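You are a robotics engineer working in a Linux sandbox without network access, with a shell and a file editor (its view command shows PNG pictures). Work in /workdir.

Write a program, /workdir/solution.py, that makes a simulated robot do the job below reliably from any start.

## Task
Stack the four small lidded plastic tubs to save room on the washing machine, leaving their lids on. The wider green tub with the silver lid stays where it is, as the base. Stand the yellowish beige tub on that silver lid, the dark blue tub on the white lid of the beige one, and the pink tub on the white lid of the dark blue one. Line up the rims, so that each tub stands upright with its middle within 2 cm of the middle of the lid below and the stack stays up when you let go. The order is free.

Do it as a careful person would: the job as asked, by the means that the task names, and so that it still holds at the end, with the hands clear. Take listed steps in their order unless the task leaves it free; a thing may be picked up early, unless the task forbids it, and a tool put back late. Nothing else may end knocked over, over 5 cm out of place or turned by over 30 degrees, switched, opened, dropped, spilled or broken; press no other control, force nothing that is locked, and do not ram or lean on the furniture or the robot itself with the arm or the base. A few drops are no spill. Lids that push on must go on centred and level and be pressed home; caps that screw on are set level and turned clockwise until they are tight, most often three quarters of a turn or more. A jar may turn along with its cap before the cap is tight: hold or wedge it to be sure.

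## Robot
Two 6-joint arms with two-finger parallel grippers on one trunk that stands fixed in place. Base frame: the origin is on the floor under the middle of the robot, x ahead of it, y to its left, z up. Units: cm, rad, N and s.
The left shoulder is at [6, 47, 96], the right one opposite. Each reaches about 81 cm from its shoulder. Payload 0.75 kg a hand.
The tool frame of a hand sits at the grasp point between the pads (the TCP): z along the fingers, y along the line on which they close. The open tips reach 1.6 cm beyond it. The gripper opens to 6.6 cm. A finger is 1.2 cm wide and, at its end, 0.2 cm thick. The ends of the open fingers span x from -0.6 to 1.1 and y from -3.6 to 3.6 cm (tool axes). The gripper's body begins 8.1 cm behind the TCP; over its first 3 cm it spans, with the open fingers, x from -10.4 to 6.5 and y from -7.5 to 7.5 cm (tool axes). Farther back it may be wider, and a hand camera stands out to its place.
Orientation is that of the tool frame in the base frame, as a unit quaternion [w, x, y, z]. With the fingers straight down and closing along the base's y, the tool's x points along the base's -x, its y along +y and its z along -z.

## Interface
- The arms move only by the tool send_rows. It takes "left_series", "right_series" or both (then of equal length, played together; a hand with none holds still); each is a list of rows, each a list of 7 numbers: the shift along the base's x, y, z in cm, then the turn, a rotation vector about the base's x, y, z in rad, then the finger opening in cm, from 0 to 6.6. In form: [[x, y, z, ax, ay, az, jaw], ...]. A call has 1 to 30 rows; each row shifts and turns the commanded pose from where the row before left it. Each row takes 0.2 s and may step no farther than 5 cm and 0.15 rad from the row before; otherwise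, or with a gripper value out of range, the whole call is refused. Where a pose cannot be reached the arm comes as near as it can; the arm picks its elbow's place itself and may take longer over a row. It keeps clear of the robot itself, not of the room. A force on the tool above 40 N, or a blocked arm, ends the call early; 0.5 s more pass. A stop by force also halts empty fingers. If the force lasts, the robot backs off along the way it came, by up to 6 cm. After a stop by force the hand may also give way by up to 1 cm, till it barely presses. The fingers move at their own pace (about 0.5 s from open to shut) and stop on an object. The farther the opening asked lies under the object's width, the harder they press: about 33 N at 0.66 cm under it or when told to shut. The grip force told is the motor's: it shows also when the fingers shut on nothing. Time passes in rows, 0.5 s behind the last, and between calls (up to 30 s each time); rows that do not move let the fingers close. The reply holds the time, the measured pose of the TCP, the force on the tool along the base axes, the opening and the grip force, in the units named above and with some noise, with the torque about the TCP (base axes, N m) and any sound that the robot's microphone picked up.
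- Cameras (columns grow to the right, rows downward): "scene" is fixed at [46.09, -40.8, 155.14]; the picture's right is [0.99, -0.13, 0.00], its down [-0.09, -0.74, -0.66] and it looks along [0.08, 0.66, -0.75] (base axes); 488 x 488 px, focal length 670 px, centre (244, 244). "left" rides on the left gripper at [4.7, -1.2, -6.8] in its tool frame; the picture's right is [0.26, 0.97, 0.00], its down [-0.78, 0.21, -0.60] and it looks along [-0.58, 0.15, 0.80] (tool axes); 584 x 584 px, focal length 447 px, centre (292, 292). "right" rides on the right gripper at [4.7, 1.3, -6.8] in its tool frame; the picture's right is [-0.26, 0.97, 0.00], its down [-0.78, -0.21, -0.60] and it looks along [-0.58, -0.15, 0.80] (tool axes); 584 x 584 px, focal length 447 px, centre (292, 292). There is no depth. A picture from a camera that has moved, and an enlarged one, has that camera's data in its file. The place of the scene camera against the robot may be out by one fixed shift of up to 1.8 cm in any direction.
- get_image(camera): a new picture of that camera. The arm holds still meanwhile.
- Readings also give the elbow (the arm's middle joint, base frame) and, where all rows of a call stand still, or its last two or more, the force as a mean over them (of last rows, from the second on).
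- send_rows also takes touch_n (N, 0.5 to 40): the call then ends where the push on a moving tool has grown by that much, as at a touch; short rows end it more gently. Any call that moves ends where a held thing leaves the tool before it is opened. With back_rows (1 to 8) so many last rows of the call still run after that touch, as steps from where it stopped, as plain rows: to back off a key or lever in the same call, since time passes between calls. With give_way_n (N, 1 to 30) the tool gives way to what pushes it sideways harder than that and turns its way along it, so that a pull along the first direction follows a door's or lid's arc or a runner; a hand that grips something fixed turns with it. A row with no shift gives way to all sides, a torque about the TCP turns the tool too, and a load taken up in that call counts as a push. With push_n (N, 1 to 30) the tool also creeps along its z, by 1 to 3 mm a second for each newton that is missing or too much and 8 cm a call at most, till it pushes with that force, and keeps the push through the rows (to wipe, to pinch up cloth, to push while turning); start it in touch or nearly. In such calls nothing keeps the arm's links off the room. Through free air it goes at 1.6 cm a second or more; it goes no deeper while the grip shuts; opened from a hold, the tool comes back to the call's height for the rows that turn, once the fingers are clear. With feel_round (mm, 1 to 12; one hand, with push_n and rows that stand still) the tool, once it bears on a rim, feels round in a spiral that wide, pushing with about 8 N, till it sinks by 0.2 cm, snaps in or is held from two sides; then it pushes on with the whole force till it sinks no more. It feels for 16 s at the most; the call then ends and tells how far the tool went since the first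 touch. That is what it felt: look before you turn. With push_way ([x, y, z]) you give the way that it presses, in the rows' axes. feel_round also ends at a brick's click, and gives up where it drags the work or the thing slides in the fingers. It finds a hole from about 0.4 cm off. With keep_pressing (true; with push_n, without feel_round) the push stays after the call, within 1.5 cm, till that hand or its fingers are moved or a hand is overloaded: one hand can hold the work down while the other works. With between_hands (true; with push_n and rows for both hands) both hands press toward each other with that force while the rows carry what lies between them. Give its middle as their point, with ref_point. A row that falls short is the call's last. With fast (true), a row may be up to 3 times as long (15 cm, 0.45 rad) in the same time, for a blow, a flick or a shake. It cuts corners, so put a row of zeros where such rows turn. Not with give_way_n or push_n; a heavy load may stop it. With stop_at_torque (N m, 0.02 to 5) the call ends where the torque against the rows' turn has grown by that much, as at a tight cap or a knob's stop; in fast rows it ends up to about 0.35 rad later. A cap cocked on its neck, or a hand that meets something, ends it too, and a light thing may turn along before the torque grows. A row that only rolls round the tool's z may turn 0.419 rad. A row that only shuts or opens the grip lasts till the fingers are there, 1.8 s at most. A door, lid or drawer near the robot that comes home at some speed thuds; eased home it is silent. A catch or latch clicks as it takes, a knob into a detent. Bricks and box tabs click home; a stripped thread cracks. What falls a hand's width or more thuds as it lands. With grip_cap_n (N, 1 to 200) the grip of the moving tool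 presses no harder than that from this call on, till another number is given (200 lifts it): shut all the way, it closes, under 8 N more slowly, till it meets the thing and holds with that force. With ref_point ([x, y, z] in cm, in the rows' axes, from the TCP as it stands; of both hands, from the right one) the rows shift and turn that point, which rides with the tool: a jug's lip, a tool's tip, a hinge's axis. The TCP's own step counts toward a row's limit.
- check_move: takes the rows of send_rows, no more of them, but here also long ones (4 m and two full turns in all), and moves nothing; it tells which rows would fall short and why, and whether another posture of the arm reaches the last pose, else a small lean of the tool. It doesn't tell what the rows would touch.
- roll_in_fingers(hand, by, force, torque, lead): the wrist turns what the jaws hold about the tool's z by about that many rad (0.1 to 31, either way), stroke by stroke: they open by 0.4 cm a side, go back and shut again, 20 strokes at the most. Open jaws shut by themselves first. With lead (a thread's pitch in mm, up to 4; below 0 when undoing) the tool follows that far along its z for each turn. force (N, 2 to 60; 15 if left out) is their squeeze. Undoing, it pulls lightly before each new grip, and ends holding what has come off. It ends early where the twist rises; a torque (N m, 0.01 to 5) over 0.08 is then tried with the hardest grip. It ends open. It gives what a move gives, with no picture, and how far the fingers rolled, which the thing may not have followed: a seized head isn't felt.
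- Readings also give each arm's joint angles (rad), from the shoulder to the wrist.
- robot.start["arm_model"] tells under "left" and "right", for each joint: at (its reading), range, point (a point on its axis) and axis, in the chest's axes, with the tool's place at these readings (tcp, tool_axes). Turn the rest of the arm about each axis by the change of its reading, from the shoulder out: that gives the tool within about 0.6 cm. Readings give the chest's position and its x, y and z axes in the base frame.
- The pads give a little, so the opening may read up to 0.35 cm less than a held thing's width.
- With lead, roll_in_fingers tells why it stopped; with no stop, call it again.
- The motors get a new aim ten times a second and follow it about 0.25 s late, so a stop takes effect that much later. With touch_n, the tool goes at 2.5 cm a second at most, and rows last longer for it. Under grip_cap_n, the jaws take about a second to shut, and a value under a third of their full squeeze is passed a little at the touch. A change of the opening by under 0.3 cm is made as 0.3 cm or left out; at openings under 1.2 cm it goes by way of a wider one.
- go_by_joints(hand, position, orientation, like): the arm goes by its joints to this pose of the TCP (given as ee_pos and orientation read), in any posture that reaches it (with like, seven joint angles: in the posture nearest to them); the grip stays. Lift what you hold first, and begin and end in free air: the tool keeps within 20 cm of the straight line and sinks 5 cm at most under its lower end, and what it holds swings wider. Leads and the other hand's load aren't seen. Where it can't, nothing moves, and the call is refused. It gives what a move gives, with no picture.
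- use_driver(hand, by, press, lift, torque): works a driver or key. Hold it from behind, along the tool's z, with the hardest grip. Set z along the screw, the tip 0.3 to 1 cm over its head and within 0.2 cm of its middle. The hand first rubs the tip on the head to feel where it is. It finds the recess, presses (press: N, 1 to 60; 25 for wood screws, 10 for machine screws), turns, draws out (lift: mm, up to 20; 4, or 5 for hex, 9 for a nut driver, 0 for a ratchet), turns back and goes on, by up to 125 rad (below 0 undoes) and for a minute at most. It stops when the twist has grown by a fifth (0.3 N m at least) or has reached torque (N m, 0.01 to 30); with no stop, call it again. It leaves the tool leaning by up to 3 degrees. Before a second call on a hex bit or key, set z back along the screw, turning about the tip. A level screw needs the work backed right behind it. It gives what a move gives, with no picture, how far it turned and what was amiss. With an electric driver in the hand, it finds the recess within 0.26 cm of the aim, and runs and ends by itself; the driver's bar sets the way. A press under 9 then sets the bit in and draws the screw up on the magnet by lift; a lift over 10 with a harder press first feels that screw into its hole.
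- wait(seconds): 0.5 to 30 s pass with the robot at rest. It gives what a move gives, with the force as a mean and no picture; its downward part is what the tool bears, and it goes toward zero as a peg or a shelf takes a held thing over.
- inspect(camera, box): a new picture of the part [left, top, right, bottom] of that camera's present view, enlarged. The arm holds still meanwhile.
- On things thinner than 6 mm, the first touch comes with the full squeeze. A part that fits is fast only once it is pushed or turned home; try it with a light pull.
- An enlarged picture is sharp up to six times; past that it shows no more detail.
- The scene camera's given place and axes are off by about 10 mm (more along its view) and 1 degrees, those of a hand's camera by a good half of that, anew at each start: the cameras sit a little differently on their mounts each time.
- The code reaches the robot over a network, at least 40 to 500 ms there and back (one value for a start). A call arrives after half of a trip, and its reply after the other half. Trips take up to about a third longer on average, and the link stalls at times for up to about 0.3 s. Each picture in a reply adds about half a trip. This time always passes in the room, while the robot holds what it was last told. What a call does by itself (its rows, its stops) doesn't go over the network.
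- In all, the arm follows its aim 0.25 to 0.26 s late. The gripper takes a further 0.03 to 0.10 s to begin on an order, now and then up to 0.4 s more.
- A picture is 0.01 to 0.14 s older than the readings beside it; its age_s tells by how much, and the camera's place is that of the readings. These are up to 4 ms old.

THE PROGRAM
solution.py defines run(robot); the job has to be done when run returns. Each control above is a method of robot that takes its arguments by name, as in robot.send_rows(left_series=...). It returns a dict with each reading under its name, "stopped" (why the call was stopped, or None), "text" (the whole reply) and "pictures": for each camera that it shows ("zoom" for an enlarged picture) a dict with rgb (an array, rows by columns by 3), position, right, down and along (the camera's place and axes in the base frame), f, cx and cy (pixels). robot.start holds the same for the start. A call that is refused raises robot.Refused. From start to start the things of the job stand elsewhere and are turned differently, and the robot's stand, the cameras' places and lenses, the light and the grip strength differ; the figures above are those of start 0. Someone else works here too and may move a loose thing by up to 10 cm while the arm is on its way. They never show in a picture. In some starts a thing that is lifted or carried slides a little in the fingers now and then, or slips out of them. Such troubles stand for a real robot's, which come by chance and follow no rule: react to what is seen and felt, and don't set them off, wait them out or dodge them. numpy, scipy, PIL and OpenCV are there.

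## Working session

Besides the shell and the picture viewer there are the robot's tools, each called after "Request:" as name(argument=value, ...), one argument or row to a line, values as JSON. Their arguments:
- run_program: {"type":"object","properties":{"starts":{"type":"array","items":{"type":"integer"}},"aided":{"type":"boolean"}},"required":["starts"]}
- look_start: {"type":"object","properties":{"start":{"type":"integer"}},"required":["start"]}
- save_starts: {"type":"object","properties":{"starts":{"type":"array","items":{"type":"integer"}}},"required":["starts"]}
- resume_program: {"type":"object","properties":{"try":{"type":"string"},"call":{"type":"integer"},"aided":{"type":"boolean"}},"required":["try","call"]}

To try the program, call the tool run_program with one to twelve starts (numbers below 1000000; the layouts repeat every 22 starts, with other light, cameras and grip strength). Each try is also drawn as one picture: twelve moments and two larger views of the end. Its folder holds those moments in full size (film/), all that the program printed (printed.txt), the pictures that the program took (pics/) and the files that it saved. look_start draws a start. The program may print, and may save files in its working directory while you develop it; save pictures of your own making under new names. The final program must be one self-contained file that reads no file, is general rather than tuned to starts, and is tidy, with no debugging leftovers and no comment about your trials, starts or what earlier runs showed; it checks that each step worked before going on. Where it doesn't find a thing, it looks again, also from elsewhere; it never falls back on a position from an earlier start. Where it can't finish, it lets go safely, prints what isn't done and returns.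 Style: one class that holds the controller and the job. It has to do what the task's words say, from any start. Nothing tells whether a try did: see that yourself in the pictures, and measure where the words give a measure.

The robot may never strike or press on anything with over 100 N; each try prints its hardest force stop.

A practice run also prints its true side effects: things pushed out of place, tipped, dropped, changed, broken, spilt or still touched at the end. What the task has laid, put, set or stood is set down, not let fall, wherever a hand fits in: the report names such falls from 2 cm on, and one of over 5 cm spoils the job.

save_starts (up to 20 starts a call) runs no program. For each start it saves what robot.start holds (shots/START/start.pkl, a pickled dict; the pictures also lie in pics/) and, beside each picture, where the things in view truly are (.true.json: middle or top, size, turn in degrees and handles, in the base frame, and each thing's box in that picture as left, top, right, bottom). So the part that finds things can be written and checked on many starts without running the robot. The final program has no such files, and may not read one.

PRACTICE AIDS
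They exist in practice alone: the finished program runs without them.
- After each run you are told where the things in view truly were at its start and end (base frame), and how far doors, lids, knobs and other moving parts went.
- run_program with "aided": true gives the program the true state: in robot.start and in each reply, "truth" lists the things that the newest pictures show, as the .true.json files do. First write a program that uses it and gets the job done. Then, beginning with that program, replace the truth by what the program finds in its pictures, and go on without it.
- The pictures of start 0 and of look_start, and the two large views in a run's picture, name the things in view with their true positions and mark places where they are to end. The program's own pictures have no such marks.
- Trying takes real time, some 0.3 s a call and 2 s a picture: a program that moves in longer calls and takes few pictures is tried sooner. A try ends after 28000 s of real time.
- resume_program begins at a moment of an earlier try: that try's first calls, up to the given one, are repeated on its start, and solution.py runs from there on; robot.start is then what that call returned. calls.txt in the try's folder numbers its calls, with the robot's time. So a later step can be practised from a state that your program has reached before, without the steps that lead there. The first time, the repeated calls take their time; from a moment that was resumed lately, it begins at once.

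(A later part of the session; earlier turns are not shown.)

View /workdir/runs/026_start3024/film.png

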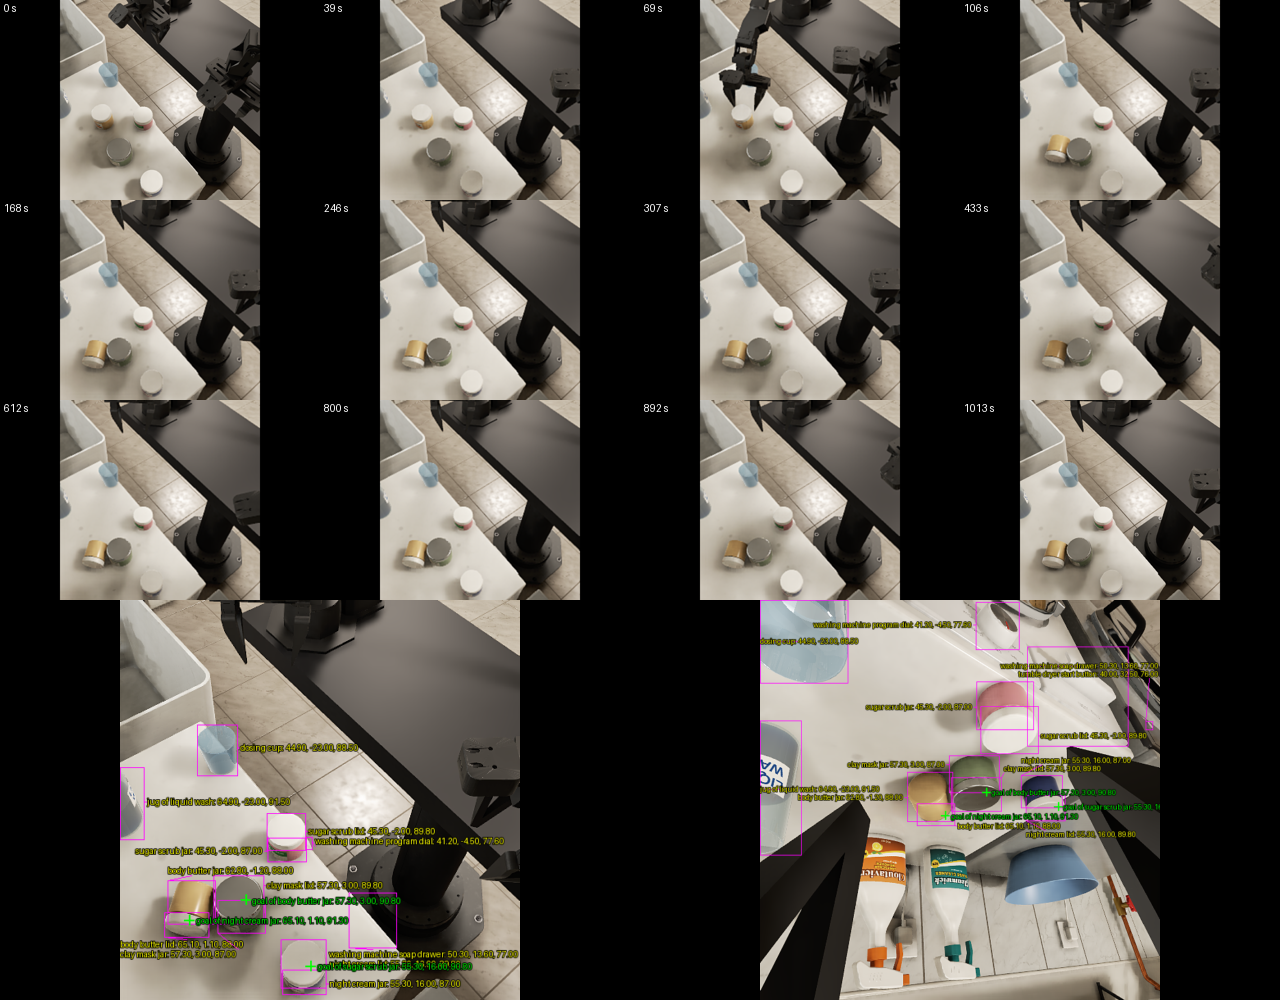

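```bash
cd /workdir/dev; sed -n 1,420p main.py
```

```text
"""Stack the beige, dark blue and pink tubs on the green one.

The tubs' outlines are fitted in the pictures, and a Kalman filter turns these fits into the places of the tubs and
the errors of the arms and cameras. One hand carries a tub while the camera of the other one watches.
Units: cm, rad, N.
"""
from copy import copy
from types import SimpleNamespace as Record

import cv2
import numpy as np
from scipy import ndimage
from scipy.spatial.transform import Rotation

UP = np.array([0.0, 0.0, 1.0])
TCP = np.zeros(3)
SIDES = ("left", "right")

# The tubs in the order of the stack: sizes, height of the grip, and the colour of the body.
TUBS = {
    "green": Record(radius=3.5, body=4.0, height=5.5, grip=3.0, hue=-104.0, vivid=0.27, shade=(0.12, 0.95)),
    "beige": Record(radius=3.0, body=5.0, height=6.5, grip=3.8, hue=-62.0, vivid=0.4, shade=(0.2, 1.4)),
    "blue": Record(radius=3.0, body=4.0, height=5.5, grip=3.1, hue=105.0, vivid=0.4, shade=(0.03, 0.65)),
    "pink": Record(radius=3.0, body=4.0, height=5.5, grip=3.1, hue=4.0, vivid=0.28, shade=(0.2, 1.5)),
}
STACK = list(zip(TUBS, list(TUBS)[1:]))
ROUNDING = 0.31
FOOT, WALL, SKIRT, LID = range(4)
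WASHER_HEIGHT = 85.0

# The arm. Each joint sags under its command and trails it by its play; both grow as the upper arm leans out.
JOINTS = [0, 1, 3, 4, 5, 6]
WAIST, SHOULDER, ELBOW, FOREARM, WRIST, ROLL = range(6)
LEAST_ELBOW, STRETCHED_ELBOW = 0.55, 0.95
LEVERS = np.array([60.0, 50.0, 30.0, 0.0, 20.0, 12.0])
SAG = np.radians([0.0, 0.85, 0.35, 0.0, 0.3, 0.0])
PLAY = np.radians([0.08, 0.5, 0.5, 0.0, 0.1, 0.1])
LEANING = np.radians([0.0, 1.1, 0.0, 0.0, 0.0, 0.0])
LADEN = np.radians([0.0, 0.5, 0.1, 0.0, 0.1, 0.0])

# The gripper in its tool frame: the outline of a shut finger as the hand camera sees it, and boxes round its parts.
FINGER = np.array([[1.87, 2.17, -3.3], [0.88, 0.114, 1.53], [0.87, -0.023, 1.54], [-0.09, -0.043, 1.5],
                   [-1.96, 0.464, -3.8]])
GRIPPER = [((-0.6, 1.1), (3.3, 3.9), (0.0, 1.6)), ((-1.3, 1.5), (3.3, 5.0), (-2.0, -1.0)),
           ((-2.0, 2.0), (3.3, 6.3), (-5.0, -3.0)), ((-2.0, 2.0), (3.3, 7.5), (-8.0, -6.5)),
           ((-3.0, 3.5), (0.0, 7.5), (-11.0, -8.0)), ((3.5, 6.5), (0.0, 2.8), (-10.0, -8.0)),
           ((-10.4, -3.0), (0.0, 3.5), (-13.0, -7.0)), ((-3.5, 3.5), (0.0, 4.0), (-22.0, -11.0))]
OPEN, HOLDING = 6.6, 4.5
SQUEEZE = 20.0

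STAND_OFF, SLOPE = 5.0, 0.75
HOVER = 3.0
MOST_SLIDE = 1.0
TILTS = np.radians(np.arange(20, 66, 3))
LINED_UP = 1.1
MOST_ROUNDS = 20


class Setback(Exception):
    """A step did not go as planned."""


# ---------------------------------------------------------------- geometry

def unit(vector):
    return vector / np.linalg.norm(vector, axis=-1, keepdims=True)


def turn(vector):
    return cv2.Rodrigues(np.asarray(vector, float))[0]


def turn_vector(matrix):
    return Rotation.from_matrix(matrix).as_rotvec()


def skew(v):
    return np.array([[0.0, -v[2], v[1]], [v[2], 0.0, -v[0]], [-v[1], v[0], 0.0]])


def axes_along(axis):
    """Some axes whose z is this one."""
    side = unit(np.cross(axis, np.eye(3)[np.abs(axis).argmin()]))
    return np.column_stack([np.cross(side, axis), side, axis])


def attach(frame, position, axes=np.eye(3)):
    """A frame that rides on another. A frame's gain tells how it shifts and turns with the filter's state."""
    lever = frame.axes @ position
    gain = frame.gain.copy()
    gain[:3] -= skew(lever) @ frame.gain[3:]
    return Record(position=frame.position + lever, axes=frame.axes @ axes, gain=gain)


def arm_pose(arm, angles):
    """The tool's frame at these joint angles by the arm's model, with its gain by the joints."""
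    rotation, shift = np.eye(3), arm.chest
    points, axes = [], []
    for angle, point, axis in zip(angles - arm.at, arm.points, arm.axes):
        points.append(rotation @ point + shift)
        axes.append(rotation @ axis)
        step = turn(axis * angle)
        shift = shift + rotation @ (point - step @ point)
        rotation = rotation @ step
    position = rotation @ arm.tcp + shift
    gain = np.vstack([np.cross(axes, position - np.array(points)).T, np.transpose(axes)])
    return Record(position=position, axes=rotation @ arm.tool_axes, gain=gain)


def trail(arm, angles, going):
    """By how much the joints' readings exceed their commands while they go this way (1, -1, or 0 at rest)."""
    leaning = LEANING * np.sin(angles[SHOULDER] + 0.2)
    return arm.sag + LADEN * bool(arm.held) + leaning - going * (arm.play + leaning)


def sinking(shoulder, elbow):
    """The change of the joints' angles that turns shoulder and elbow down by so much and keeps the tool's tilt."""
    return np.array([0.0, shoulder, elbow, 0.0, -shoulder - elbow, 0.0])


def in_arches(path):
    """The path after its start, made of low arches where the arm is near full stretch.

    If shoulder and elbow turned against each other there, their friction would read as a force on the tool that
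    stops the arm. In an arch both rise and then both sink, with the elbow in the lead each time."""
    result, lead = [path[0]], sinking(0.004, 0.06)
    for count, angles in enumerate(path[1:], 2):
        last = result[-1]
        if min(last[ELBOW], angles[ELBOW]) > STRETCHED_ELBOW:
            result.append(angles)
        elif count == len(path) or np.abs(angles - last)[:FOREARM].max() > 0.16:
            top = (last + angles) / 2 - sinking(*np.abs(angles - last)[[SHOULDER, ELBOW]] / 2)
            result += [last - lead, top - lead, top, angles]
    return result[1:]


def upward(tilt):
    """Which way is up, in the axes of a tool whose fingers are tilted forward from straight down."""
    return np.array([-np.sin(tilt), 0.0, -np.cos(tilt)])


def outward(arm, position):
    return unit((position - arm.shoulder) * (1, 1, 0))


def box_points(boxes, spacing=2.0):
    """Points all through the boxes and through their mirror images in y."""
    grids = [np.meshgrid(*(np.linspace(low, high, 1 + int(np.ceil((high - low) / spacing))) for low, high in box))
             for box in boxes]
    points = np.vstack([np.stack(grid, axis=-1).reshape(-1, 3) for grid in grids])
    return np.vstack([points, points * (1, -1, 1)])


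def along_path(waypoints, spacing):
    parts = [np.linspace(a, b, 2 + int(np.linalg.norm(b - a) / spacing)) for a, b in zip(waypoints, waypoints[1:])]
    return np.vstack(parts)


# ---------------------------------------------------------------- pictures

def make_view(picture, usual_cast):
    """A picture with its colour cast taken out, and with the dark, colourless robot marked as not free.

    The cast is that of the bright surfaces; once the camera's usual cast is known, of those that come near it."""
    rgb = np.asarray(picture["rgb"], np.float32)
    smooth = cv2.GaussianBlur(rgb, (0, 0), 1.0) + 4.0
    chroma, grey = np.log(smooth[..., [0, 2]] / smooth[..., [1]]), smooth.mean(axis=2)
    few, level = chroma[::4, ::4], grey[::4, ::4]
    unclipped = smooth[::4, ::4].max(axis=2) < 254
    pale = few[unclipped & (level >= np.percentile(level[unclipped], 60))]
    if usual_cast is not None:
        pale = pale[np.linalg.norm(pale - usual_cast, axis=1) < 0.22]
    cast = np.median(pale, axis=0) if usual_cast is None or len(pale) > 200 else usual_cast
    chroma = chroma - cast
    vivid, shade = np.linalg.norm(chroma, axis=2), grey / np.percentile(level, 85)
    brush = np.ones((7, 7), np.uint8)
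    dark = ((shade < 0.36) & (vivid < 0.25)) | ((shade < 0.22) & (chroma[..., 1] < 0))
    robot = cv2.morphologyEx(dark.astype(np.uint8), cv2.MORPH_OPEN, brush)
    axes = np.column_stack([picture[key] for key in ("right", "down", "along")])
    return Record(rgb=cv2.GaussianBlur(rgb, (0, 0), 0.7), cast=cast, vivid=vivid, shade=shade, colours={},
                  hue=np.degrees(np.arctan2(chroma[..., 1], chroma[..., 0])),
                  free=1 - cv2.dilate(robot, brush).astype(np.float32),
                  f=float(picture["f"]), centre=np.array([picture["cx"], picture["cy"]]) - 0.5,
                  position=np.array(picture["position"], float), axes=Rotation.from_matrix(axes).as_matrix())


def sample(image, pixels):
    flat = pixels.reshape(-1, pixels.shape[-2], 2).astype(np.float32)
    values = cv2.remap(image, flat, None, cv2.INTER_LINEAR, borderMode=cv2.BORDER_REPLICATE)
    return values.reshape(pixels.shape[:-1] + image.shape[2:])


def project(view, points):
    return points[..., :2] / np.maximum(points[..., 2:], 0.5) * view.f + view.centre


def inside(view, pixels, margin=3):
    return ((pixels > margin) & (pixels < np.array(view.free.shape[::-1]) - 1 - margin)).all(axis=-1)


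def visible(view, pixels):
    return inside(view, pixels) & (sample(view.free, pixels) > 0.99)


def colour_map(view, name):
    """How much each pixel looks like the body of this tub, from 0 to 1."""
    if name not in view.colours:
        tub = TUBS[name]
        off_hue = np.abs((view.hue - tub.hue + 180) % 360 - 180)
        likeness = (np.clip((27 - off_hue) / 12, 0, 1) * np.clip((view.vivid / tub.vivid - 0.33) / 0.3, 0, 1)
                    * np.clip((1.25 - view.vivid) / 0.3, 0, 1))
        view.colours[name] = (likeness * (view.shade > tub.shade[0]) * (view.shade < tub.shade[1])).astype(np.float32)
    return view.colours[name]


def bare_map(view):
    """Where the picture shows an even, grey surface with nothing in front of it. Shadows have a warm tint."""
    smooth = cv2.GaussianBlur(np.log(view.shade), (0, 0), 1.0)
    tinted = cv2.GaussianBlur(view.vivid, (0, 0), 1.5) > np.where(np.abs(view.hue + 50) < 60, 0.25, 0.08)
    busy = tinted | (np.hypot(*np.gradient(smooth)) > 0.03) | (view.shade < 0.35)
    busy = cv2.erode(cv2.dilate(busy.astype(np.uint8), np.ones((19, 19))), np.ones((11, 11)))
    _, patches, stats, _ = cv2.connectedComponentsWithStats(1 - busy)
    return ((busy == 0) & (stats[patches, cv2.CC_STAT_AREA] > 0.03 * busy.size)).astype(np.float32)


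def peak_offsets(response, offsets):
    """Where each row of responses peaks, finely and as an index."""
    index = np.clip(response.argmax(axis=1), 1, len(offsets) - 2)
    low, mid, high = (response[np.arange(len(index)), index + k] for k in (-1, 0, 1))
    fine = np.clip(0.5 * (low - high) / np.minimum(low - 2 * mid + high, -1e-6), -1, 1)
    return offsets[index] + fine * (offsets[1] - offsets[0]), index


def edge_step(view, points, normals, pivot, found, trust, slack, prior, drift):
    """The shift and turn of an outline that best meet the edges found, what they tell, and what is left of them."""
    pixels_per_cm = view.f / points[:, 2] / np.linalg.norm(normals[:, :2], axis=1)
    rows = np.hstack([normals, np.cross(points - pivot, normals)]) * pixels_per_cm[:, None]
    move = np.zeros(6)
    for _ in range(4):
        weight = trust / (1 + ((found - rows @ move) / slack) ** 2) ** 2
        information = rows.T @ (rows * weight[:, None])
        move = np.linalg.solve(information + prior, rows.T @ (weight * found) - prior @ drift)
    return move, information, found - rows @ move


# ---------------------------------------------------------------- tubs and fingers in a picture (camera axes)

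def facing(foot, axis):
    """The ways from a tub's axis to the camera and across, and the camera's distance from it and height along it."""
    height = -foot @ axis
    across = -foot - height * axis
    distance = max(np.linalg.norm(across), 1e-6)
    return across / distance, np.cross(axis, across / distance), distance, height


def tub_outline(name, foot, axis):
    """Points of the edges that a tub shows, their outward normals, and which part of the tub they belong to."""
    tub = TUBS[name]
    radius, lid_radius, skirt, top = tub.radius - 0.037, tub.radius + 0.026, tub.body + 0.117, tub.height - 0.06
    near, side, distance, height = facing(foot, axis)
    angles = np.linspace(-np.pi, np.pi, 72, endpoint=False)
    out = np.outer(np.cos(angles), near) + np.outer(np.sin(angles), side)
    parts = []
    for kind, ring, level, way in ((FOOT, radius - ROUNDING, ROUNDING, -1),
                                   (LID, lid_radius - ROUNDING, top - ROUNDING, 1)):
        a, b = ring - distance * np.cos(angles), level - height
        for sign in (-1, 1):
            slope = np.arctan2(b, a) + sign * np.arccos(np.clip(-ROUNDING / np.hypot(a, b), -1, 1))
            keep = (np.cos(slope) > 0) & (way * np.sin(slope) > 0)
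            normals = (np.cos(slope)[:, None] * out + np.outer(np.sin(slope), axis))[keep]
            parts.append((foot + level * axis + ring * out[keep] + ROUNDING * normals, normals, kind))
    points = (foot + skirt * axis + lid_radius * out)[distance * np.cos(angles) > lid_radius + 0.1 * distance]
    normals = unit(np.cross(np.cross(axis, points - foot), points))
    parts.append((points, normals * np.sign(normals @ axis)[:, None], SKIRT))
    for kind, ring, levels in ((WALL, radius, np.linspace(0.5, tub.body - 0.3, 14)),
                               (LID, lid_radius, np.linspace(skirt + 0.2, top - 0.4, 4))):
        for sign in (-1, 1) if distance > ring else ():
            normal = ring / distance * near + sign * np.sqrt(1 - (ring / distance) ** 2) * side
            parts.append((foot + ring * normal + np.outer(levels, axis), np.tile(normal, (len(levels), 1)), kind))
    points, normals = (np.vstack([part[i] for part in parts]) for i in (0, 1))
    kinds = np.concatenate([np.full(len(part[0]), part[2]) for part in parts])
    ahead = points[:, 2] > 1.0
    return points[ahead], normals[ahead], kinds[ahead]


def tub_face(name, foot, axis):
    """Points on the side of a tub's body that faces the camera."""
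    tub = TUBS[name]
    near, side, distance, _ = facing(foot, axis)
    angles = np.linspace(-0.85, 0.85, 13) * np.arccos(min(tub.radius / distance, 0.9))
    out = np.outer(np.cos(angles), near) + np.outer(np.sin(angles), side)
    levels = np.linspace(0.5, tub.body - 0.4, 6)
    return (foot + tub.radius * out[:, None] + levels[:, None] * axis).reshape(-1, 3)


def colour_search(view, name, foot, axis, reach):
    """Shift a tub, by up to reach across its axis and along it, till it best encloses its colour; with the score."""
    colour = colour_map(view, name)
    middle = foot + axis * TUBS[name].body / 2
    points, normals, kinds = tub_outline(name, foot, axis)
    rim, step = points[kinds != LID], 0.3 * normals[kinds != LID]
    if len(rim) < 10 or middle[2] < 3:
        return foot, 0.0
    inner, outer = np.vstack([tub_face(name, foot, axis), rim - step]), np.vstack([rim + step, rim + 2.5 * step])
    shift = np.zeros(3)
    for across, along in (reach, (0.2 * max(reach), 0.4)):
        grid = np.meshgrid(*[np.linspace(-across, across, 11)] * 2, np.linspace(-along, along, 7))
        shifts = shift + np.stack(grid, axis=-1).reshape(-1, 3) @ axes_along(axis).T
        means = []
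        for spots, least in ((inner, 0.4), (outer, 0.2)):
            pixels = project(view, spots + shifts[:, None])
            seen = visible(view, pixels)
            means.append((sample(colour, pixels) * seen).sum(1) / np.maximum(seen.sum(1), least * len(spots)))
        scores = means[0] - means[1] - 0.002 * np.linalg.norm(shifts, axis=1)
        shift = shifts[scores.argmax()]
    return foot + shift, scores.max()


def fit_edges(view, name, foot, axis, rough):
    """Fit a tub's outline to the sharp edges near it; from a rough pose, to its colour's border first.

    A shiny lid mirrors the tub that stands on it, so the colour's border at the foot counts for little."""
    colour = colour_map(view, name)
    half = TUBS[name].height / 2
    middle = foot + half * axis
    first_middle, first_axis = middle, axis
    size = view.f / middle[2]
    prior = np.diag(np.repeat([2.0, 0.12] if rough else [0.4, 0.03], 3) ** -2.0)
    coarse = [max(0.5 * size, 4)] * 3 + [max(0.25 * size, 3)] * 2 if rough else []
    fine = [max(0.15 * size, 2.5)] * 2 + [max(0.08 * size, 2.0)] * 2 + [1.5] * 3
    for stage, width in enumerate(coarse + fine):
        points, normals, kinds = tub_outline(name, middle - half * axis, axis)
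        if len(points) < 20 or middle[2] < 3:
            return None
        pixels, across = project(view, points)[:, None], unit(normals[:, :2])[:, None]
        offsets = np.linspace(-2, 2, 21) * width
        line = pixels + offsets[:, None] * across
        nearness = np.exp(-0.25 * (offsets / width) ** 2)
        band = across * max(0.1 * size, 1.5)
        within, beyond = (sum(sample(colour, line + k * band) for k in ks) / 2 for ks in ((-0.5, -1.5), (0.5, 1.5)))
        if stage < len(coarse):
            clarity = np.clip(within - beyond, 0, 1) * np.array([0.3, 1.0, 1.0, 0.0])[kinds, None]
            found, index = peak_offsets(clarity * nearness, offsets)
        else:
            beside = [line + k * across[..., ::-1] * (1, -1) for k in (-1.5, 0, 1.5)]
            change = sum(sample(view.rgb, spot + across) - sample(view.rgb, spot - across) for spot in beside) / 3
            change = np.linalg.norm(change, axis=2)
            clarity = change / (change + 15)
            favour = np.choose(kinds[:, None], [within, within - beyond, within - beyond, 0.5]).clip(0, 0.5) + 0.5
            _, index = peak_offsets(np.sqrt(change) * favour * nearness, offsets)
            found, index = peak_offsets(change * (np.abs(np.arange(len(offsets)) - index[:, None]) <= 2), offsets)
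        seen = visible(view, line[:, 5:16:5]).all(axis=1)
        clarity = clarity[np.arange(len(index)), index] * seen
        trust = (clarity / max(width / 2, 0.8) * np.where(kinds == LID, 0.5, 1.0)) ** 2
        drift = np.concatenate([middle - first_middle, np.cross(first_axis, axis)])
        move, information, error = edge_step(view, points, normals, middle, found, trust, 0.5 * width, prior, drift)
        middle, axis = middle + move[:3], turn(move[3:]) @ axis
    body = kinds != LID
    met = (np.abs(error) < max(1.2, 0.03 * size)) & (clarity > 0.25)
    edges = met[body].sum() / max(seen[body].sum(), 1)
    if seen[body].sum() < 0.35 * body.sum() or edges < 0.65:
        return None
    return Record(middle=middle, axis=axis, information=information / (1 + (0.1 * size) ** 2), edges=edges,
                  seen=seen[body].mean(), merit=(met * clarity ** 2).sum() / seen.sum() * (0.8 if rough else 1.0))


def fit_tub(view, name, foot, axis, reach):
    """The better of two fits: from this pose, and from where the tub's colour shows within reach. Or None."""
    shifted, score = colour_search(view, name, foot, axis, reach)
    fits = [fit_edges(view, name, foot, axis, False), fit_edges(view, name, shifted, axis, True)] if score > 0.1 else []
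    fit = max(filter(None, fits), key=lambda fit: fit.merit, default=None)
    return fit and Record(score=score, **vars(fit))


def colour_blobs(view, name):
    """Rays to the middles of the largest patches of a tub's colour."""
    mask = cv2.morphologyEx((colour_map(view, name) > 0.5).astype(np.uint8), cv2.MORPH_OPEN, np.ones((3, 3)))
    _, _, stats, middles = cv2.connectedComponentsWithStats(mask)
    areas = stats[1:, cv2.CC_STAT_AREA]
    return [np.append((middles[1 + i] - view.centre) / view.f, 1.0) for i in np.argsort(-areas)[:12] if areas[i] > 40]


def finger_outline(width, position, axes):
    """Points and outward normals of the fingers' edges, for a camera with this pose in the tool frame."""
    points, normals = [], []
    for way in (1, -1):
        corners = ((FINGER + (0, width / 2, 0)) * (1, way, 1) - position) @ axes
        for a, b, count in zip(corners, corners[1:], (24, 2, 10, 24)):
            points.append(np.linspace(a, b, count + 2)[1:-1])
            normals.append(np.tile(way * unit(np.cross(a, b)), (count, 1)))
    return np.vstack(points), np.vstack(normals)


def fit_fingers(view, width, position, axes):
    """The hand camera's pose in the tool frame, from where it shows the fingers. None if they are not clear."""
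    dark = np.clip((0.6 - view.shade) / 0.25, 0, 1).astype(np.float32)
    first_position, first_axes = position, axes
    for span in (1.6, 0.5):
        points, normals = finger_outline(width, position, axes)
        grid = np.linspace(-span, span, 9)
        shifts = np.stack(np.meshgrid(grid, grid, grid), axis=-1).reshape(-1, 3)
        pixels = project(view, points + shifts[:, None])
        band = unit(normals[:, :2]) * span * 10
        contrast = sum(sample(dark, pixels - k * band) - sample(dark, pixels + k * band) for k in (0.4, 1, 2))
        position = position - axes @ shifts[(contrast * inside(view, pixels)).sum(axis=1).argmax()]
    grey = view.rgb.mean(axis=2)
    prior = np.diag([0.7 ** -2] * 3 + [0.012 ** -2] * 3)
    for reach in (16, 10, 6, 4, 3, 2, 2):
        points, normals = finger_outline(width, position, axes)
        pixels, across = project(view, points), unit(normals[:, :2])[:, None]
        offsets = np.linspace(-reach, reach, 4 * reach + 1)
        line = pixels[:, None] + offsets[:, None] * across
        contrast = sample(grey, line + across) - sample(grey, line - across)
        found, index = peak_offsets(contrast * sample(dark, line - 3 * across), offsets)
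        clear = (contrast[np.arange(len(index)), index] > 15) & inside(view, pixels)
        drift = -np.concatenate([(position - first_position) @ axes, turn_vector(first_axes.T @ axes)])
        move, information, error = edge_step(view, points, normals, TCP, found, clear, 0.35 * reach, prior, drift)
        position, axes = position - axes @ move[:3], axes @ turn(-move[3:])
    if (clear & (np.abs(error) < 1.5)).sum() < 0.7 * max(inside(view, pixels).sum(), 40):
        return None
```

```bash
cd /workdir/dev; sed -n 420,800p main.py
```

```text
        return None
    return Record(position=position, axes=axes, information=information)


# ---------------------------------------------------------------- the controller and the job

class TubStacker:
    def __init__(self, robot):
        self.robot = robot
        self.readings = dict(robot.start)
        self.arms = {side: self.make_arm(side) for side in SIDES}
        self.gripper = box_points(GRIPPER)
        self.tubs = {}
        self.lost = set(TUBS)
        self.detours = dict.fromkeys(TUBS, 0)
        self.room = None
        self.spots = []

        spreads = {"table": [0, 0, 1.0, 0, 0, 0], "wobble": [0] * 6, **dict.fromkeys(TUBS, [0] * 6)}
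        for side in SIDES:
            spreads[side + " joints"] = np.radians([0.8, 0.9, 0.9, 2.5, 1.6, 3.0])
            spreads[side + " base"] = [0.4] * 3 + [0.002] * 3
            spreads[side + " tool"] = [0.2] * 3 + [0.005] * 3
            spreads[side] = [0.5] * 3 + [0.008] * 3
        self.part = {key: slice(6 * i, 6 * i + 6) for i, key in enumerate(spreads)}
        self.state = np.zeros(6 * len(spreads))
        self.covariance = np.diag(np.concatenate(list(spreads.values())) ** 2)

    def make_arm(self, side):
        model = self.readings["arm_model"][side]
        points, chest = np.array(model["point"])[JOINTS], np.array(self.readings["chest position"])
        links = np.linalg.norm(np.diff([points[1], points[2], points[4], model["tcp"]], axis=0), axis=1)
        tool_axes = Rotation.from_matrix(np.transpose(model["tool_axes"])).as_matrix()
        return Record(side=side, chest=chest, points=points, axes=unit(np.array(model["axis"])[JOINTS]),
                      at=np.array(model["at"])[JOINTS], limits=np.array(model["range"])[JOINTS].T,
                      tcp=np.array(model["tcp"]), tool_axes=tool_axes, shoulder=chest + points[1],
                      reach=links[0] + links[1] - 0.8, hand=links[2], sag=SAG, play=PLAY, going=np.zeros(6),
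                      command=None, jaw=OPEN, held=None, origin=None, mounted=False, cast=None, missed={})

    def other(self, arm):
        return self.arms[SIDES[1 - SIDES.index(arm.side)]]

    def angles(self, arm):
        return np.array(self.readings[arm.side + "_joint angles"])[JOINTS]

    def width(self, arm):
        return self.readings[arm.side + "_width"]

    # ------------------------------------------------------------ the filter

    def fixed(self, position, axes=np.eye(3)):
        return Record(position=np.array(position, float), axes=axes, gain=np.zeros((6, len(self.state))))

    def corrected(self, frame, key):
        """The frame shifted and turned, in its own axes, by this part of the state."""
        error = self.state[self.part[key]]
        result = attach(frame, error[:3], turn(error[3:]))
        result.gain[:, self.part[key]] += np.kron(np.eye(2), frame.axes)
        return result

    def reset(self, key, spreads):
        part = self.part[key]
        self.state[part] = self.covariance[part] = self.covariance[:, part] = 0
        self.loosen(key, spreads)

    def loosen(self, key, spreads):
        self.covariance[self.part[key], self.part[key]] += np.diag(np.square(spreads))

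    def update(self, compare, noise, limit):
        """Take in a measurement unless it is too unlikely. compare gives its misfit and gain at the present state."""
        before = self.state.copy()
        for _ in range(3):
            misfit, gain = compare()
            misfit = misfit + gain @ (self.state - before)
            total = gain @ self.covariance @ gain.T + noise
            blend = np.linalg.solve(total, gain @ self.covariance).T
            self.state = before + blend @ misfit
        if misfit @ np.linalg.solve(total, misfit) > limit:
            self.state = before
            return False
        self.covariance = self.covariance - blend @ total @ blend.T
        return True

    def table(self):
        return self.corrected(self.fixed(WASHER_HEIGHT * UP), "table")

    def tool(self, arm, angles=None):
        """Where the tool truly is at these readings of the joints."""
        joints = self.part[arm.side + " joints"]
        pose = arm_pose(arm, (self.angles(arm) if angles is None else angles) + self.state[joints])
        base = self.corrected(self.fixed(arm.shoulder), arm.side + " base")
        frame = attach(base, pose.position - arm.shoulder, pose.axes)
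        frame.gain[:, joints] = pose.gain
        return self.corrected(frame, arm.side + " tool")

    def camera(self, view):
        frame = attach(self.tool(view.arm, view.angles), *view.mount)
        return self.corrected(self.corrected(frame, view.arm.side), "wobble")

    def pose(self, name):
        """A tub's frame: at the middle of its foot, with z toward its lid."""
        tub = self.tubs[name]
        parent = self.tool(tub.holder) if tub.holder else self.table()
        return self.corrected(attach(parent, tub.position, tub.axes), name)

    def foot(self, name):
        return self.pose(name).position

    def top(self, name):
        return self.foot(name) + TUBS[name].height * UP

    def middle(self):
        """The middle of the work: the green tub, else the other tubs, else of what both arms reach."""
        feet = [self.foot(name) for name in (["green"] if "green" in self.tubs else self.tubs)]
        return np.mean(feet, axis=0) if feet else np.array([58.0, 0.0, WASHER_HEIGHT])

    def stand(self, name, position, spread):
        """Take a tub to stand here: on the table, or on the lid of another that lies at this height."""
        table = self.table().position[2]
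        supports = {None: 0.0}
        for other, tub in self.tubs.items():
            if other != name and not tub.holder and np.linalg.norm((self.foot(other) - position)[:2]) < 4.0:
                supports[other] = tub.position[2] + TUBS[other].height
        support = min(supports, key=lambda key: abs(table + supports[key] - position[2]))
        self.tubs[name] = Record(position=np.append(position[:2], supports[support]), axes=np.eye(3),
                                 holder=None, support=support)
        self.reset(name, [spread, spread, 0.04, 0.003, 0.003, 0])

    def hold(self, arm, name):
        tool, pose = self.tool(arm), self.pose(name)
        self.tubs[name] = Record(position=(pose.position - tool.position) @ tool.axes, axes=tool.axes.T @ pose.axes,
                                 holder=arm, support=None)
        self.reset(name, [0.3, 0.3, 0.3, 0.04, 0.04, 0])
        arm.held = name

    def hold_on(self, arm):
        """The held tub's foot and axis in the tool frame."""
        tool, pose = self.tool(arm), self.pose(arm.held)
        return (pose.position - tool.position) @ tool.axes, pose.axes[:, 2] @ tool.axes

    # ------------------------------------------------------------ seeing

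    def look(self, arm):
        """Take a picture with a hand's camera and learn from it. Gives its view, which names the tubs seen."""
        return self.study(arm, self.robot.get_image(camera=arm.side)["pictures"][arm.side])

    def sees(self, arm, name):
        """Whether this hand's camera, or else the other hand's, shows the tub."""
        return name in self.look(arm).seen or name in self.look(self.other(arm)).seen

    def look_with_both(self):
        """The names of the tubs that either hand's camera shows."""
        return set().union(*(self.look(arm).seen for arm in self.arms.values()))

    def study(self, arm, picture):
        view = make_view(picture, arm.cast)
        arm.cast = view.cast if arm.cast is None else arm.cast
        view.arm, view.angles, view.seen = arm, self.angles(arm), set()
        nominal = arm_pose(arm, view.angles)
        view.mount = (view.position - nominal.position) @ nominal.axes, nominal.axes.T @ view.axes
        self.reset("wobble", [0.03] * 3 + [0.002] * 3)
        if not arm.mounted and not arm.held:
            arm.mounted = self.measure_mount(view)
        free = view.free
        for name in TUBS:
            view.free = self.unhidden(view, name, free)
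            tracked = self.track(view, name) if name in self.tubs else None
            view.free = free
            if tracked or ((tracked is False or name in self.lost) and self.search(view, name)):
                view.seen.add(name)
        self.lost -= view.seen
        return view

    def measure_mount(self, view):
        fit = fit_fingers(view, self.width(view.arm), *view.mount)
        if fit is None:
            return False

        def compare():
            mount = self.corrected(self.fixed(*view.mount), view.arm.side)
            misfit = np.array([fit.position - mount.position, turn_vector(fit.axes @ mount.axes.T)]) @ mount.axes
            return misfit.ravel(), np.kron(np.eye(2), mount.axes.T) @ mount.gain

        noise = np.linalg.inv(fit.information / 4 + np.eye(6)) + np.diag([0.03 ** 2] * 3 + [0.002 ** 2] * 3)
        return self.update(compare, noise, 60)

    def in_camera(self, view, name):
        camera, pose = self.camera(view), self.pose(name)
        return (pose.position - camera.position) @ camera.axes, pose.axes[:, 2] @ camera.axes

    def unhidden(self, view, name, free):
        """The free pixels, less those of the tubs in front of this one."""
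        if name not in self.tubs:
            return free
        free = free.copy()
        poses = {other: self.in_camera(view, other) for other in self.tubs}
        ranges = {other: np.linalg.norm(foot + axis * TUBS[other].height / 2) for other, (foot, axis) in poses.items()}
        for other, pose in poses.items():
            points = tub_outline(other, *pose)[0]
            if ranges[other] < ranges[name] and len(points) > 2:
                hull = cv2.convexHull(np.round(project(view, points)).astype(np.int32))
                cv2.fillConvexPoly(free, hull, 0.0)
        return free

    def compare_tub(self, view, name, fit):
        camera, middle = self.camera(view), attach(self.pose(name), UP * TUBS[name].height / 2)
        expected = (middle.position - camera.position) @ camera.axes
        misfit = np.concatenate([fit.middle - expected, np.cross(middle.axes[:, 2] @ camera.axes, fit.axis)])
        return misfit, np.kron(np.eye(2), camera.axes.T) @ (middle.gain - attach(camera, expected).gain)

    def take_fit(self, view, name, fit, limit):
        noise = np.linalg.inv(fit.information / 2 + 0.1 * np.eye(6)) + np.diag([0.03 ** 2] * 3 + [0.008 ** 2] * 3)
        noise[:3, :3] += np.outer(fit.middle, fit.middle) * (0.004 + 0.1 * fit.middle[2] / view.f) ** 2
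        return self.update(lambda: self.compare_tub(view, name, fit), noise, limit)

    def track(self, view, name):
        """Look for a tub near where it should be. None where this picture would not show it.

        A tub counts as lost when a camera misses its colour, unless that camera has missed it there before."""
        foot, axis = self.in_camera(view, name)
        points, _, kinds = tub_outline(name, foot, axis)
        if (kinds != LID).sum() < 10 or visible(view, project(view, points[kinds != LID])).mean() < 0.35:
            return None
        gain = self.compare_tub(view, name, Record(middle=foot, axis=axis))[1][:2]
        reach = np.clip(3 * np.sqrt(np.trace(gain @ self.covariance @ gain.T)), 2.5, 7.0)
        fit = fit_tub(view, name, foot, axis, (1.5, 2.7) if self.tubs[name].holder else (reach, 0.4 * reach))
        if fit and (self.take_fit(view, name, fit, 30) or self.relocate(view, name, fit)):
            return True
        in_sight = visible(view, project(view, tub_face(name, foot, axis))).mean() > 0.7
        missed_here = np.linalg.norm(view.arm.missed.get(name, np.inf) - self.foot(name)) < 1.5
        if in_sight and not missed_here and colour_search(view, name, foot, axis, (0.6, 0.6))[1] < 0.1:
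            view.arm.missed[name] = self.foot(name)
            self.lost.add(name)
        return False

    def search(self, view, name):
        """Look for a tub that stands anywhere on the table or on another tub."""
        if name in self.tubs and self.tubs[name].holder:
            return False
        camera, half = self.camera(view), TUBS[name].body / 2
        supports = [(self.top(other), 4.0) for other in self.tubs if other != name]
        supports.append((np.append(self.middle()[:2], self.table().position[2]), 45.0))
        axis = UP @ camera.axes
        for ray in colour_blobs(view, name):
            for centre, radius in supports:
                foot = ray * (centre[2] + half - camera.position[2]) / min(ray @ axis, -0.02) - axis * half
                if np.linalg.norm(camera.position + camera.axes @ foot - centre) < radius:
                    fit = fit_tub(view, name, foot, axis, (3.5, 1.2))
                    if fit and self.relocate(view, name, fit):
                        return True
        return False

    def relocate(self, view, name, fit):
        """Take a clear fit for a tub that has moved on the table or in the fingers."""
        holder = name in self.tubs and self.tubs[name].holder
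        if holder:
            clear = holder is view.arm and fit.edges > 0.72
        else:
            clear = fit.seen > 0.45 and fit.edges > max(0.78, 1.08 - fit.score / 2)
        if not clear or fit.score < 0.3:
            return False
        before = self.state.copy(), self.covariance.copy(), dict(self.tubs)
        if holder:
            self.loosen(name, [1.0, 1.0, 1.0, 0.3, 0.3, 0])
        else:
            camera = self.camera(view)
            self.stand(name, camera.position + camera.axes @ (fit.middle - fit.axis * TUBS[name].height / 2), 10.0)
        if self.take_fit(view, name, fit, 20):
            return True
        self.state, self.covariance, self.tubs = before
        return False

    def map_room(self, views):
        """Find what else stands this side of the tubs: space that shows against bare surface in none of the views,
        while most of the space round it does."""
        corner = np.round(np.append(self.foot("green")[:2] - (40, 50), self.table().position[2] + 1))
        cells = corner + np.moveaxis(np.indices((55, 100, 32)), 0, -1)
        witnesses, clear = np.zeros(cells.shape[:3]), np.zeros(cells.shape[:3], bool)
        for view in views:
            camera = self.camera(view)
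            points = (cells - camera.position) @ camera.axes
            pixels = project(view, points)
            seen = visible(view, pixels) & (points[..., 2] > 3)
            witnesses += seen & (sample(view.shade.astype(np.float32), pixels) > 0.45)
            clear |= seen & (sample(bare_map(view), pixels) > 0.99)
        solid = (witnesses >= 2) & ~clear & (cells[..., 0] < max(self.foot(name)[0] for name in self.tubs))
        for name in self.tubs:
            solid[np.linalg.norm((cells - self.foot(name))[..., :2], axis=-1) < TUBS[name].radius + 3] = False
        solid = ndimage.binary_opening(solid, np.ones((3, 3, 3)))
        for level in range(1, solid.shape[2]):
            solid[..., level] &= ndimage.binary_dilation(solid[..., level - 1])
        labels, count = ndimage.label(solid)
        for label in range(1, count + 1):
            thing = labels == label
            solid[thing] = clear[ndimage.binary_dilation(thing, iterations=2) & ~thing].mean() > 0.5
        self.room = Record(corner=corner, distance=ndimage.distance_transform_edt(~solid) - 0.3)
        if not self.spots:
            feet = np.array([self.foot(name)[:2] for name in self.tubs])
            xs, ys = (np.linspace(low, high, 2 + int((high - low) / 3)) for low, high in zip(feet.min(0), feet.max(0)))
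            self.spots = [*feet, *((x, y) for x in xs for y in ys)]

    # ------------------------------------------------------------ moving

    def call(self, control, **arguments):
        reply = getattr(self.robot, control)(**arguments)
        self.readings.update(reply)
        return reply

    def take_command(self, arm):
        """Give the arm a known command where it stands."""
        command = self.angles(arm) - trail(arm, self.angles(arm), 0)
        command[ELBOW], command[FOREARM] = max(command[ELBOW], LEAST_ELBOW - 0.1), 0
        pose = arm_pose(arm, command)
        x, y, z, w = Rotation.from_matrix(pose.axes).as_quat()
        self.call("go_by_joints", hand=arm.side, position=pose.position.tolist(), orientation=[w, x, y, z],
                  like=np.insert(command, 2, 0).tolist())
        arm.command = command

    def solve(self, arm, angles, point, position, up, rounds=3):
        """Readings that bring a point of the tool to a position, with a direction of the tool pointing up.

        The forearm is never rolled, so the hand always points away from its shoulder. At full stretch the direction
        gives way first."""
        joints = self.part[arm.side + " joints"]
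        for _ in range(rounds):
            frame = attach(self.tool(arm, angles), point)
            misfit = np.concatenate([position - frame.position, 30 * np.cross(frame.axes @ up, UP)[:2],
                                     [-2 * angles[ROLL]]])
            rows = np.vstack([frame.gain[:3, joints], 30 * frame.gain[3:5, joints], 2 * np.eye(6)[ROLL]])
            rows[:, FOREARM] = 0
            step = np.linalg.solve(rows.T @ rows + 0.3 * np.eye(6), rows.T @ misfit)
            if angles[ELBOW] + step[ELBOW] < LEAST_ELBOW:
                bend = np.eye(6)[ELBOW] * (LEAST_ELBOW - angles[ELBOW])
                weights = np.array([1, 1, 1, 0.15, 0.15, 1])
                misfit, rows = weights * (misfit - rows @ bend), weights[:, None] * rows
                rows[:, ELBOW] = 0
                step = np.linalg.solve(rows.T @ rows + 0.3 * np.eye(6), rows.T @ misfit) + bend
            angles = np.clip(angles + step * min(1, 0.3 / max(np.abs(step).max(), 1e-9)), *arm.limits)
        return angles

    def move(self, arm, waypoints, up, point=TCP, pace=2.0):
        """Take a point of the tool along straight lines; up is reached at the first waypoint."""
        if arm.command is None:
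            self.take_command(arm)
        path = [self.angles(arm)]
        frame = attach(self.tool(arm), point)
        position, way = frame.position, UP @ frame.axes
        for waypoint in waypoints:
            line = path[-1:]
            count = int(max(np.linalg.norm(waypoint - position) / 1.5, np.linalg.norm(up - way) / 0.07)) + 1
            for share in np.arange(1, count + 1) / count:
                line.append(self.solve(arm, line[-1], point, position + share * (waypoint - position),
                                       unit(way + share * (up - way))))
            path += in_arches(line)
            position, way = waypoint, up
        self.follow(arm, path[1:], pace)

    def follow(self, arm, path, pace=2.0, free=True):
        """Run the joints through these readings, with the command ahead of each by what its friction takes."""
        if arm.command is None:
            self.take_command(arm)
        start = self.angles(arm)
        commands, aim, going = [arm.command], start, arm.going
        for angles in path:
            change = np.where(np.abs(angles - aim) > 0.0007, angles - aim, 0)
            went, going = going, np.where(change, np.sign(change), going)
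            if (going != went)[[SHOULDER, ELBOW]].any() and aim[ELBOW] > STRETCHED_ELBOW:
                commands.append(aim - trail(arm, aim, going))
            aim = aim + change
            count = int(np.abs(change * LEVERS).max() / pace) + 1
            commands += list(np.linspace(commands[-1], aim - trail(arm, aim, going), count + 1)[1:])
        commands = np.array(commands)
        commands[1:, FOREARM] = 0
        poses = [arm_pose(arm, command) for command in commands]
        rows = []
        for a, b in zip(poses, poses[1:] + poses[-1:]):
            step = np.concatenate([b.position - a.position, turn_vector(b.axes @ a.axes.T)])
            count = int(max(np.linalg.norm(step[:3]) / 4.8, np.linalg.norm(step[3:]) / 0.14)) + 1
            rows += [[*(step / count).tolist(), arm.jaw]] * count
        self.loosen(arm.side + " joints", 0.0005 + 0.004 * np.minimum(np.abs(aim - start), 0.5))
        self.send(arm, rows)
```

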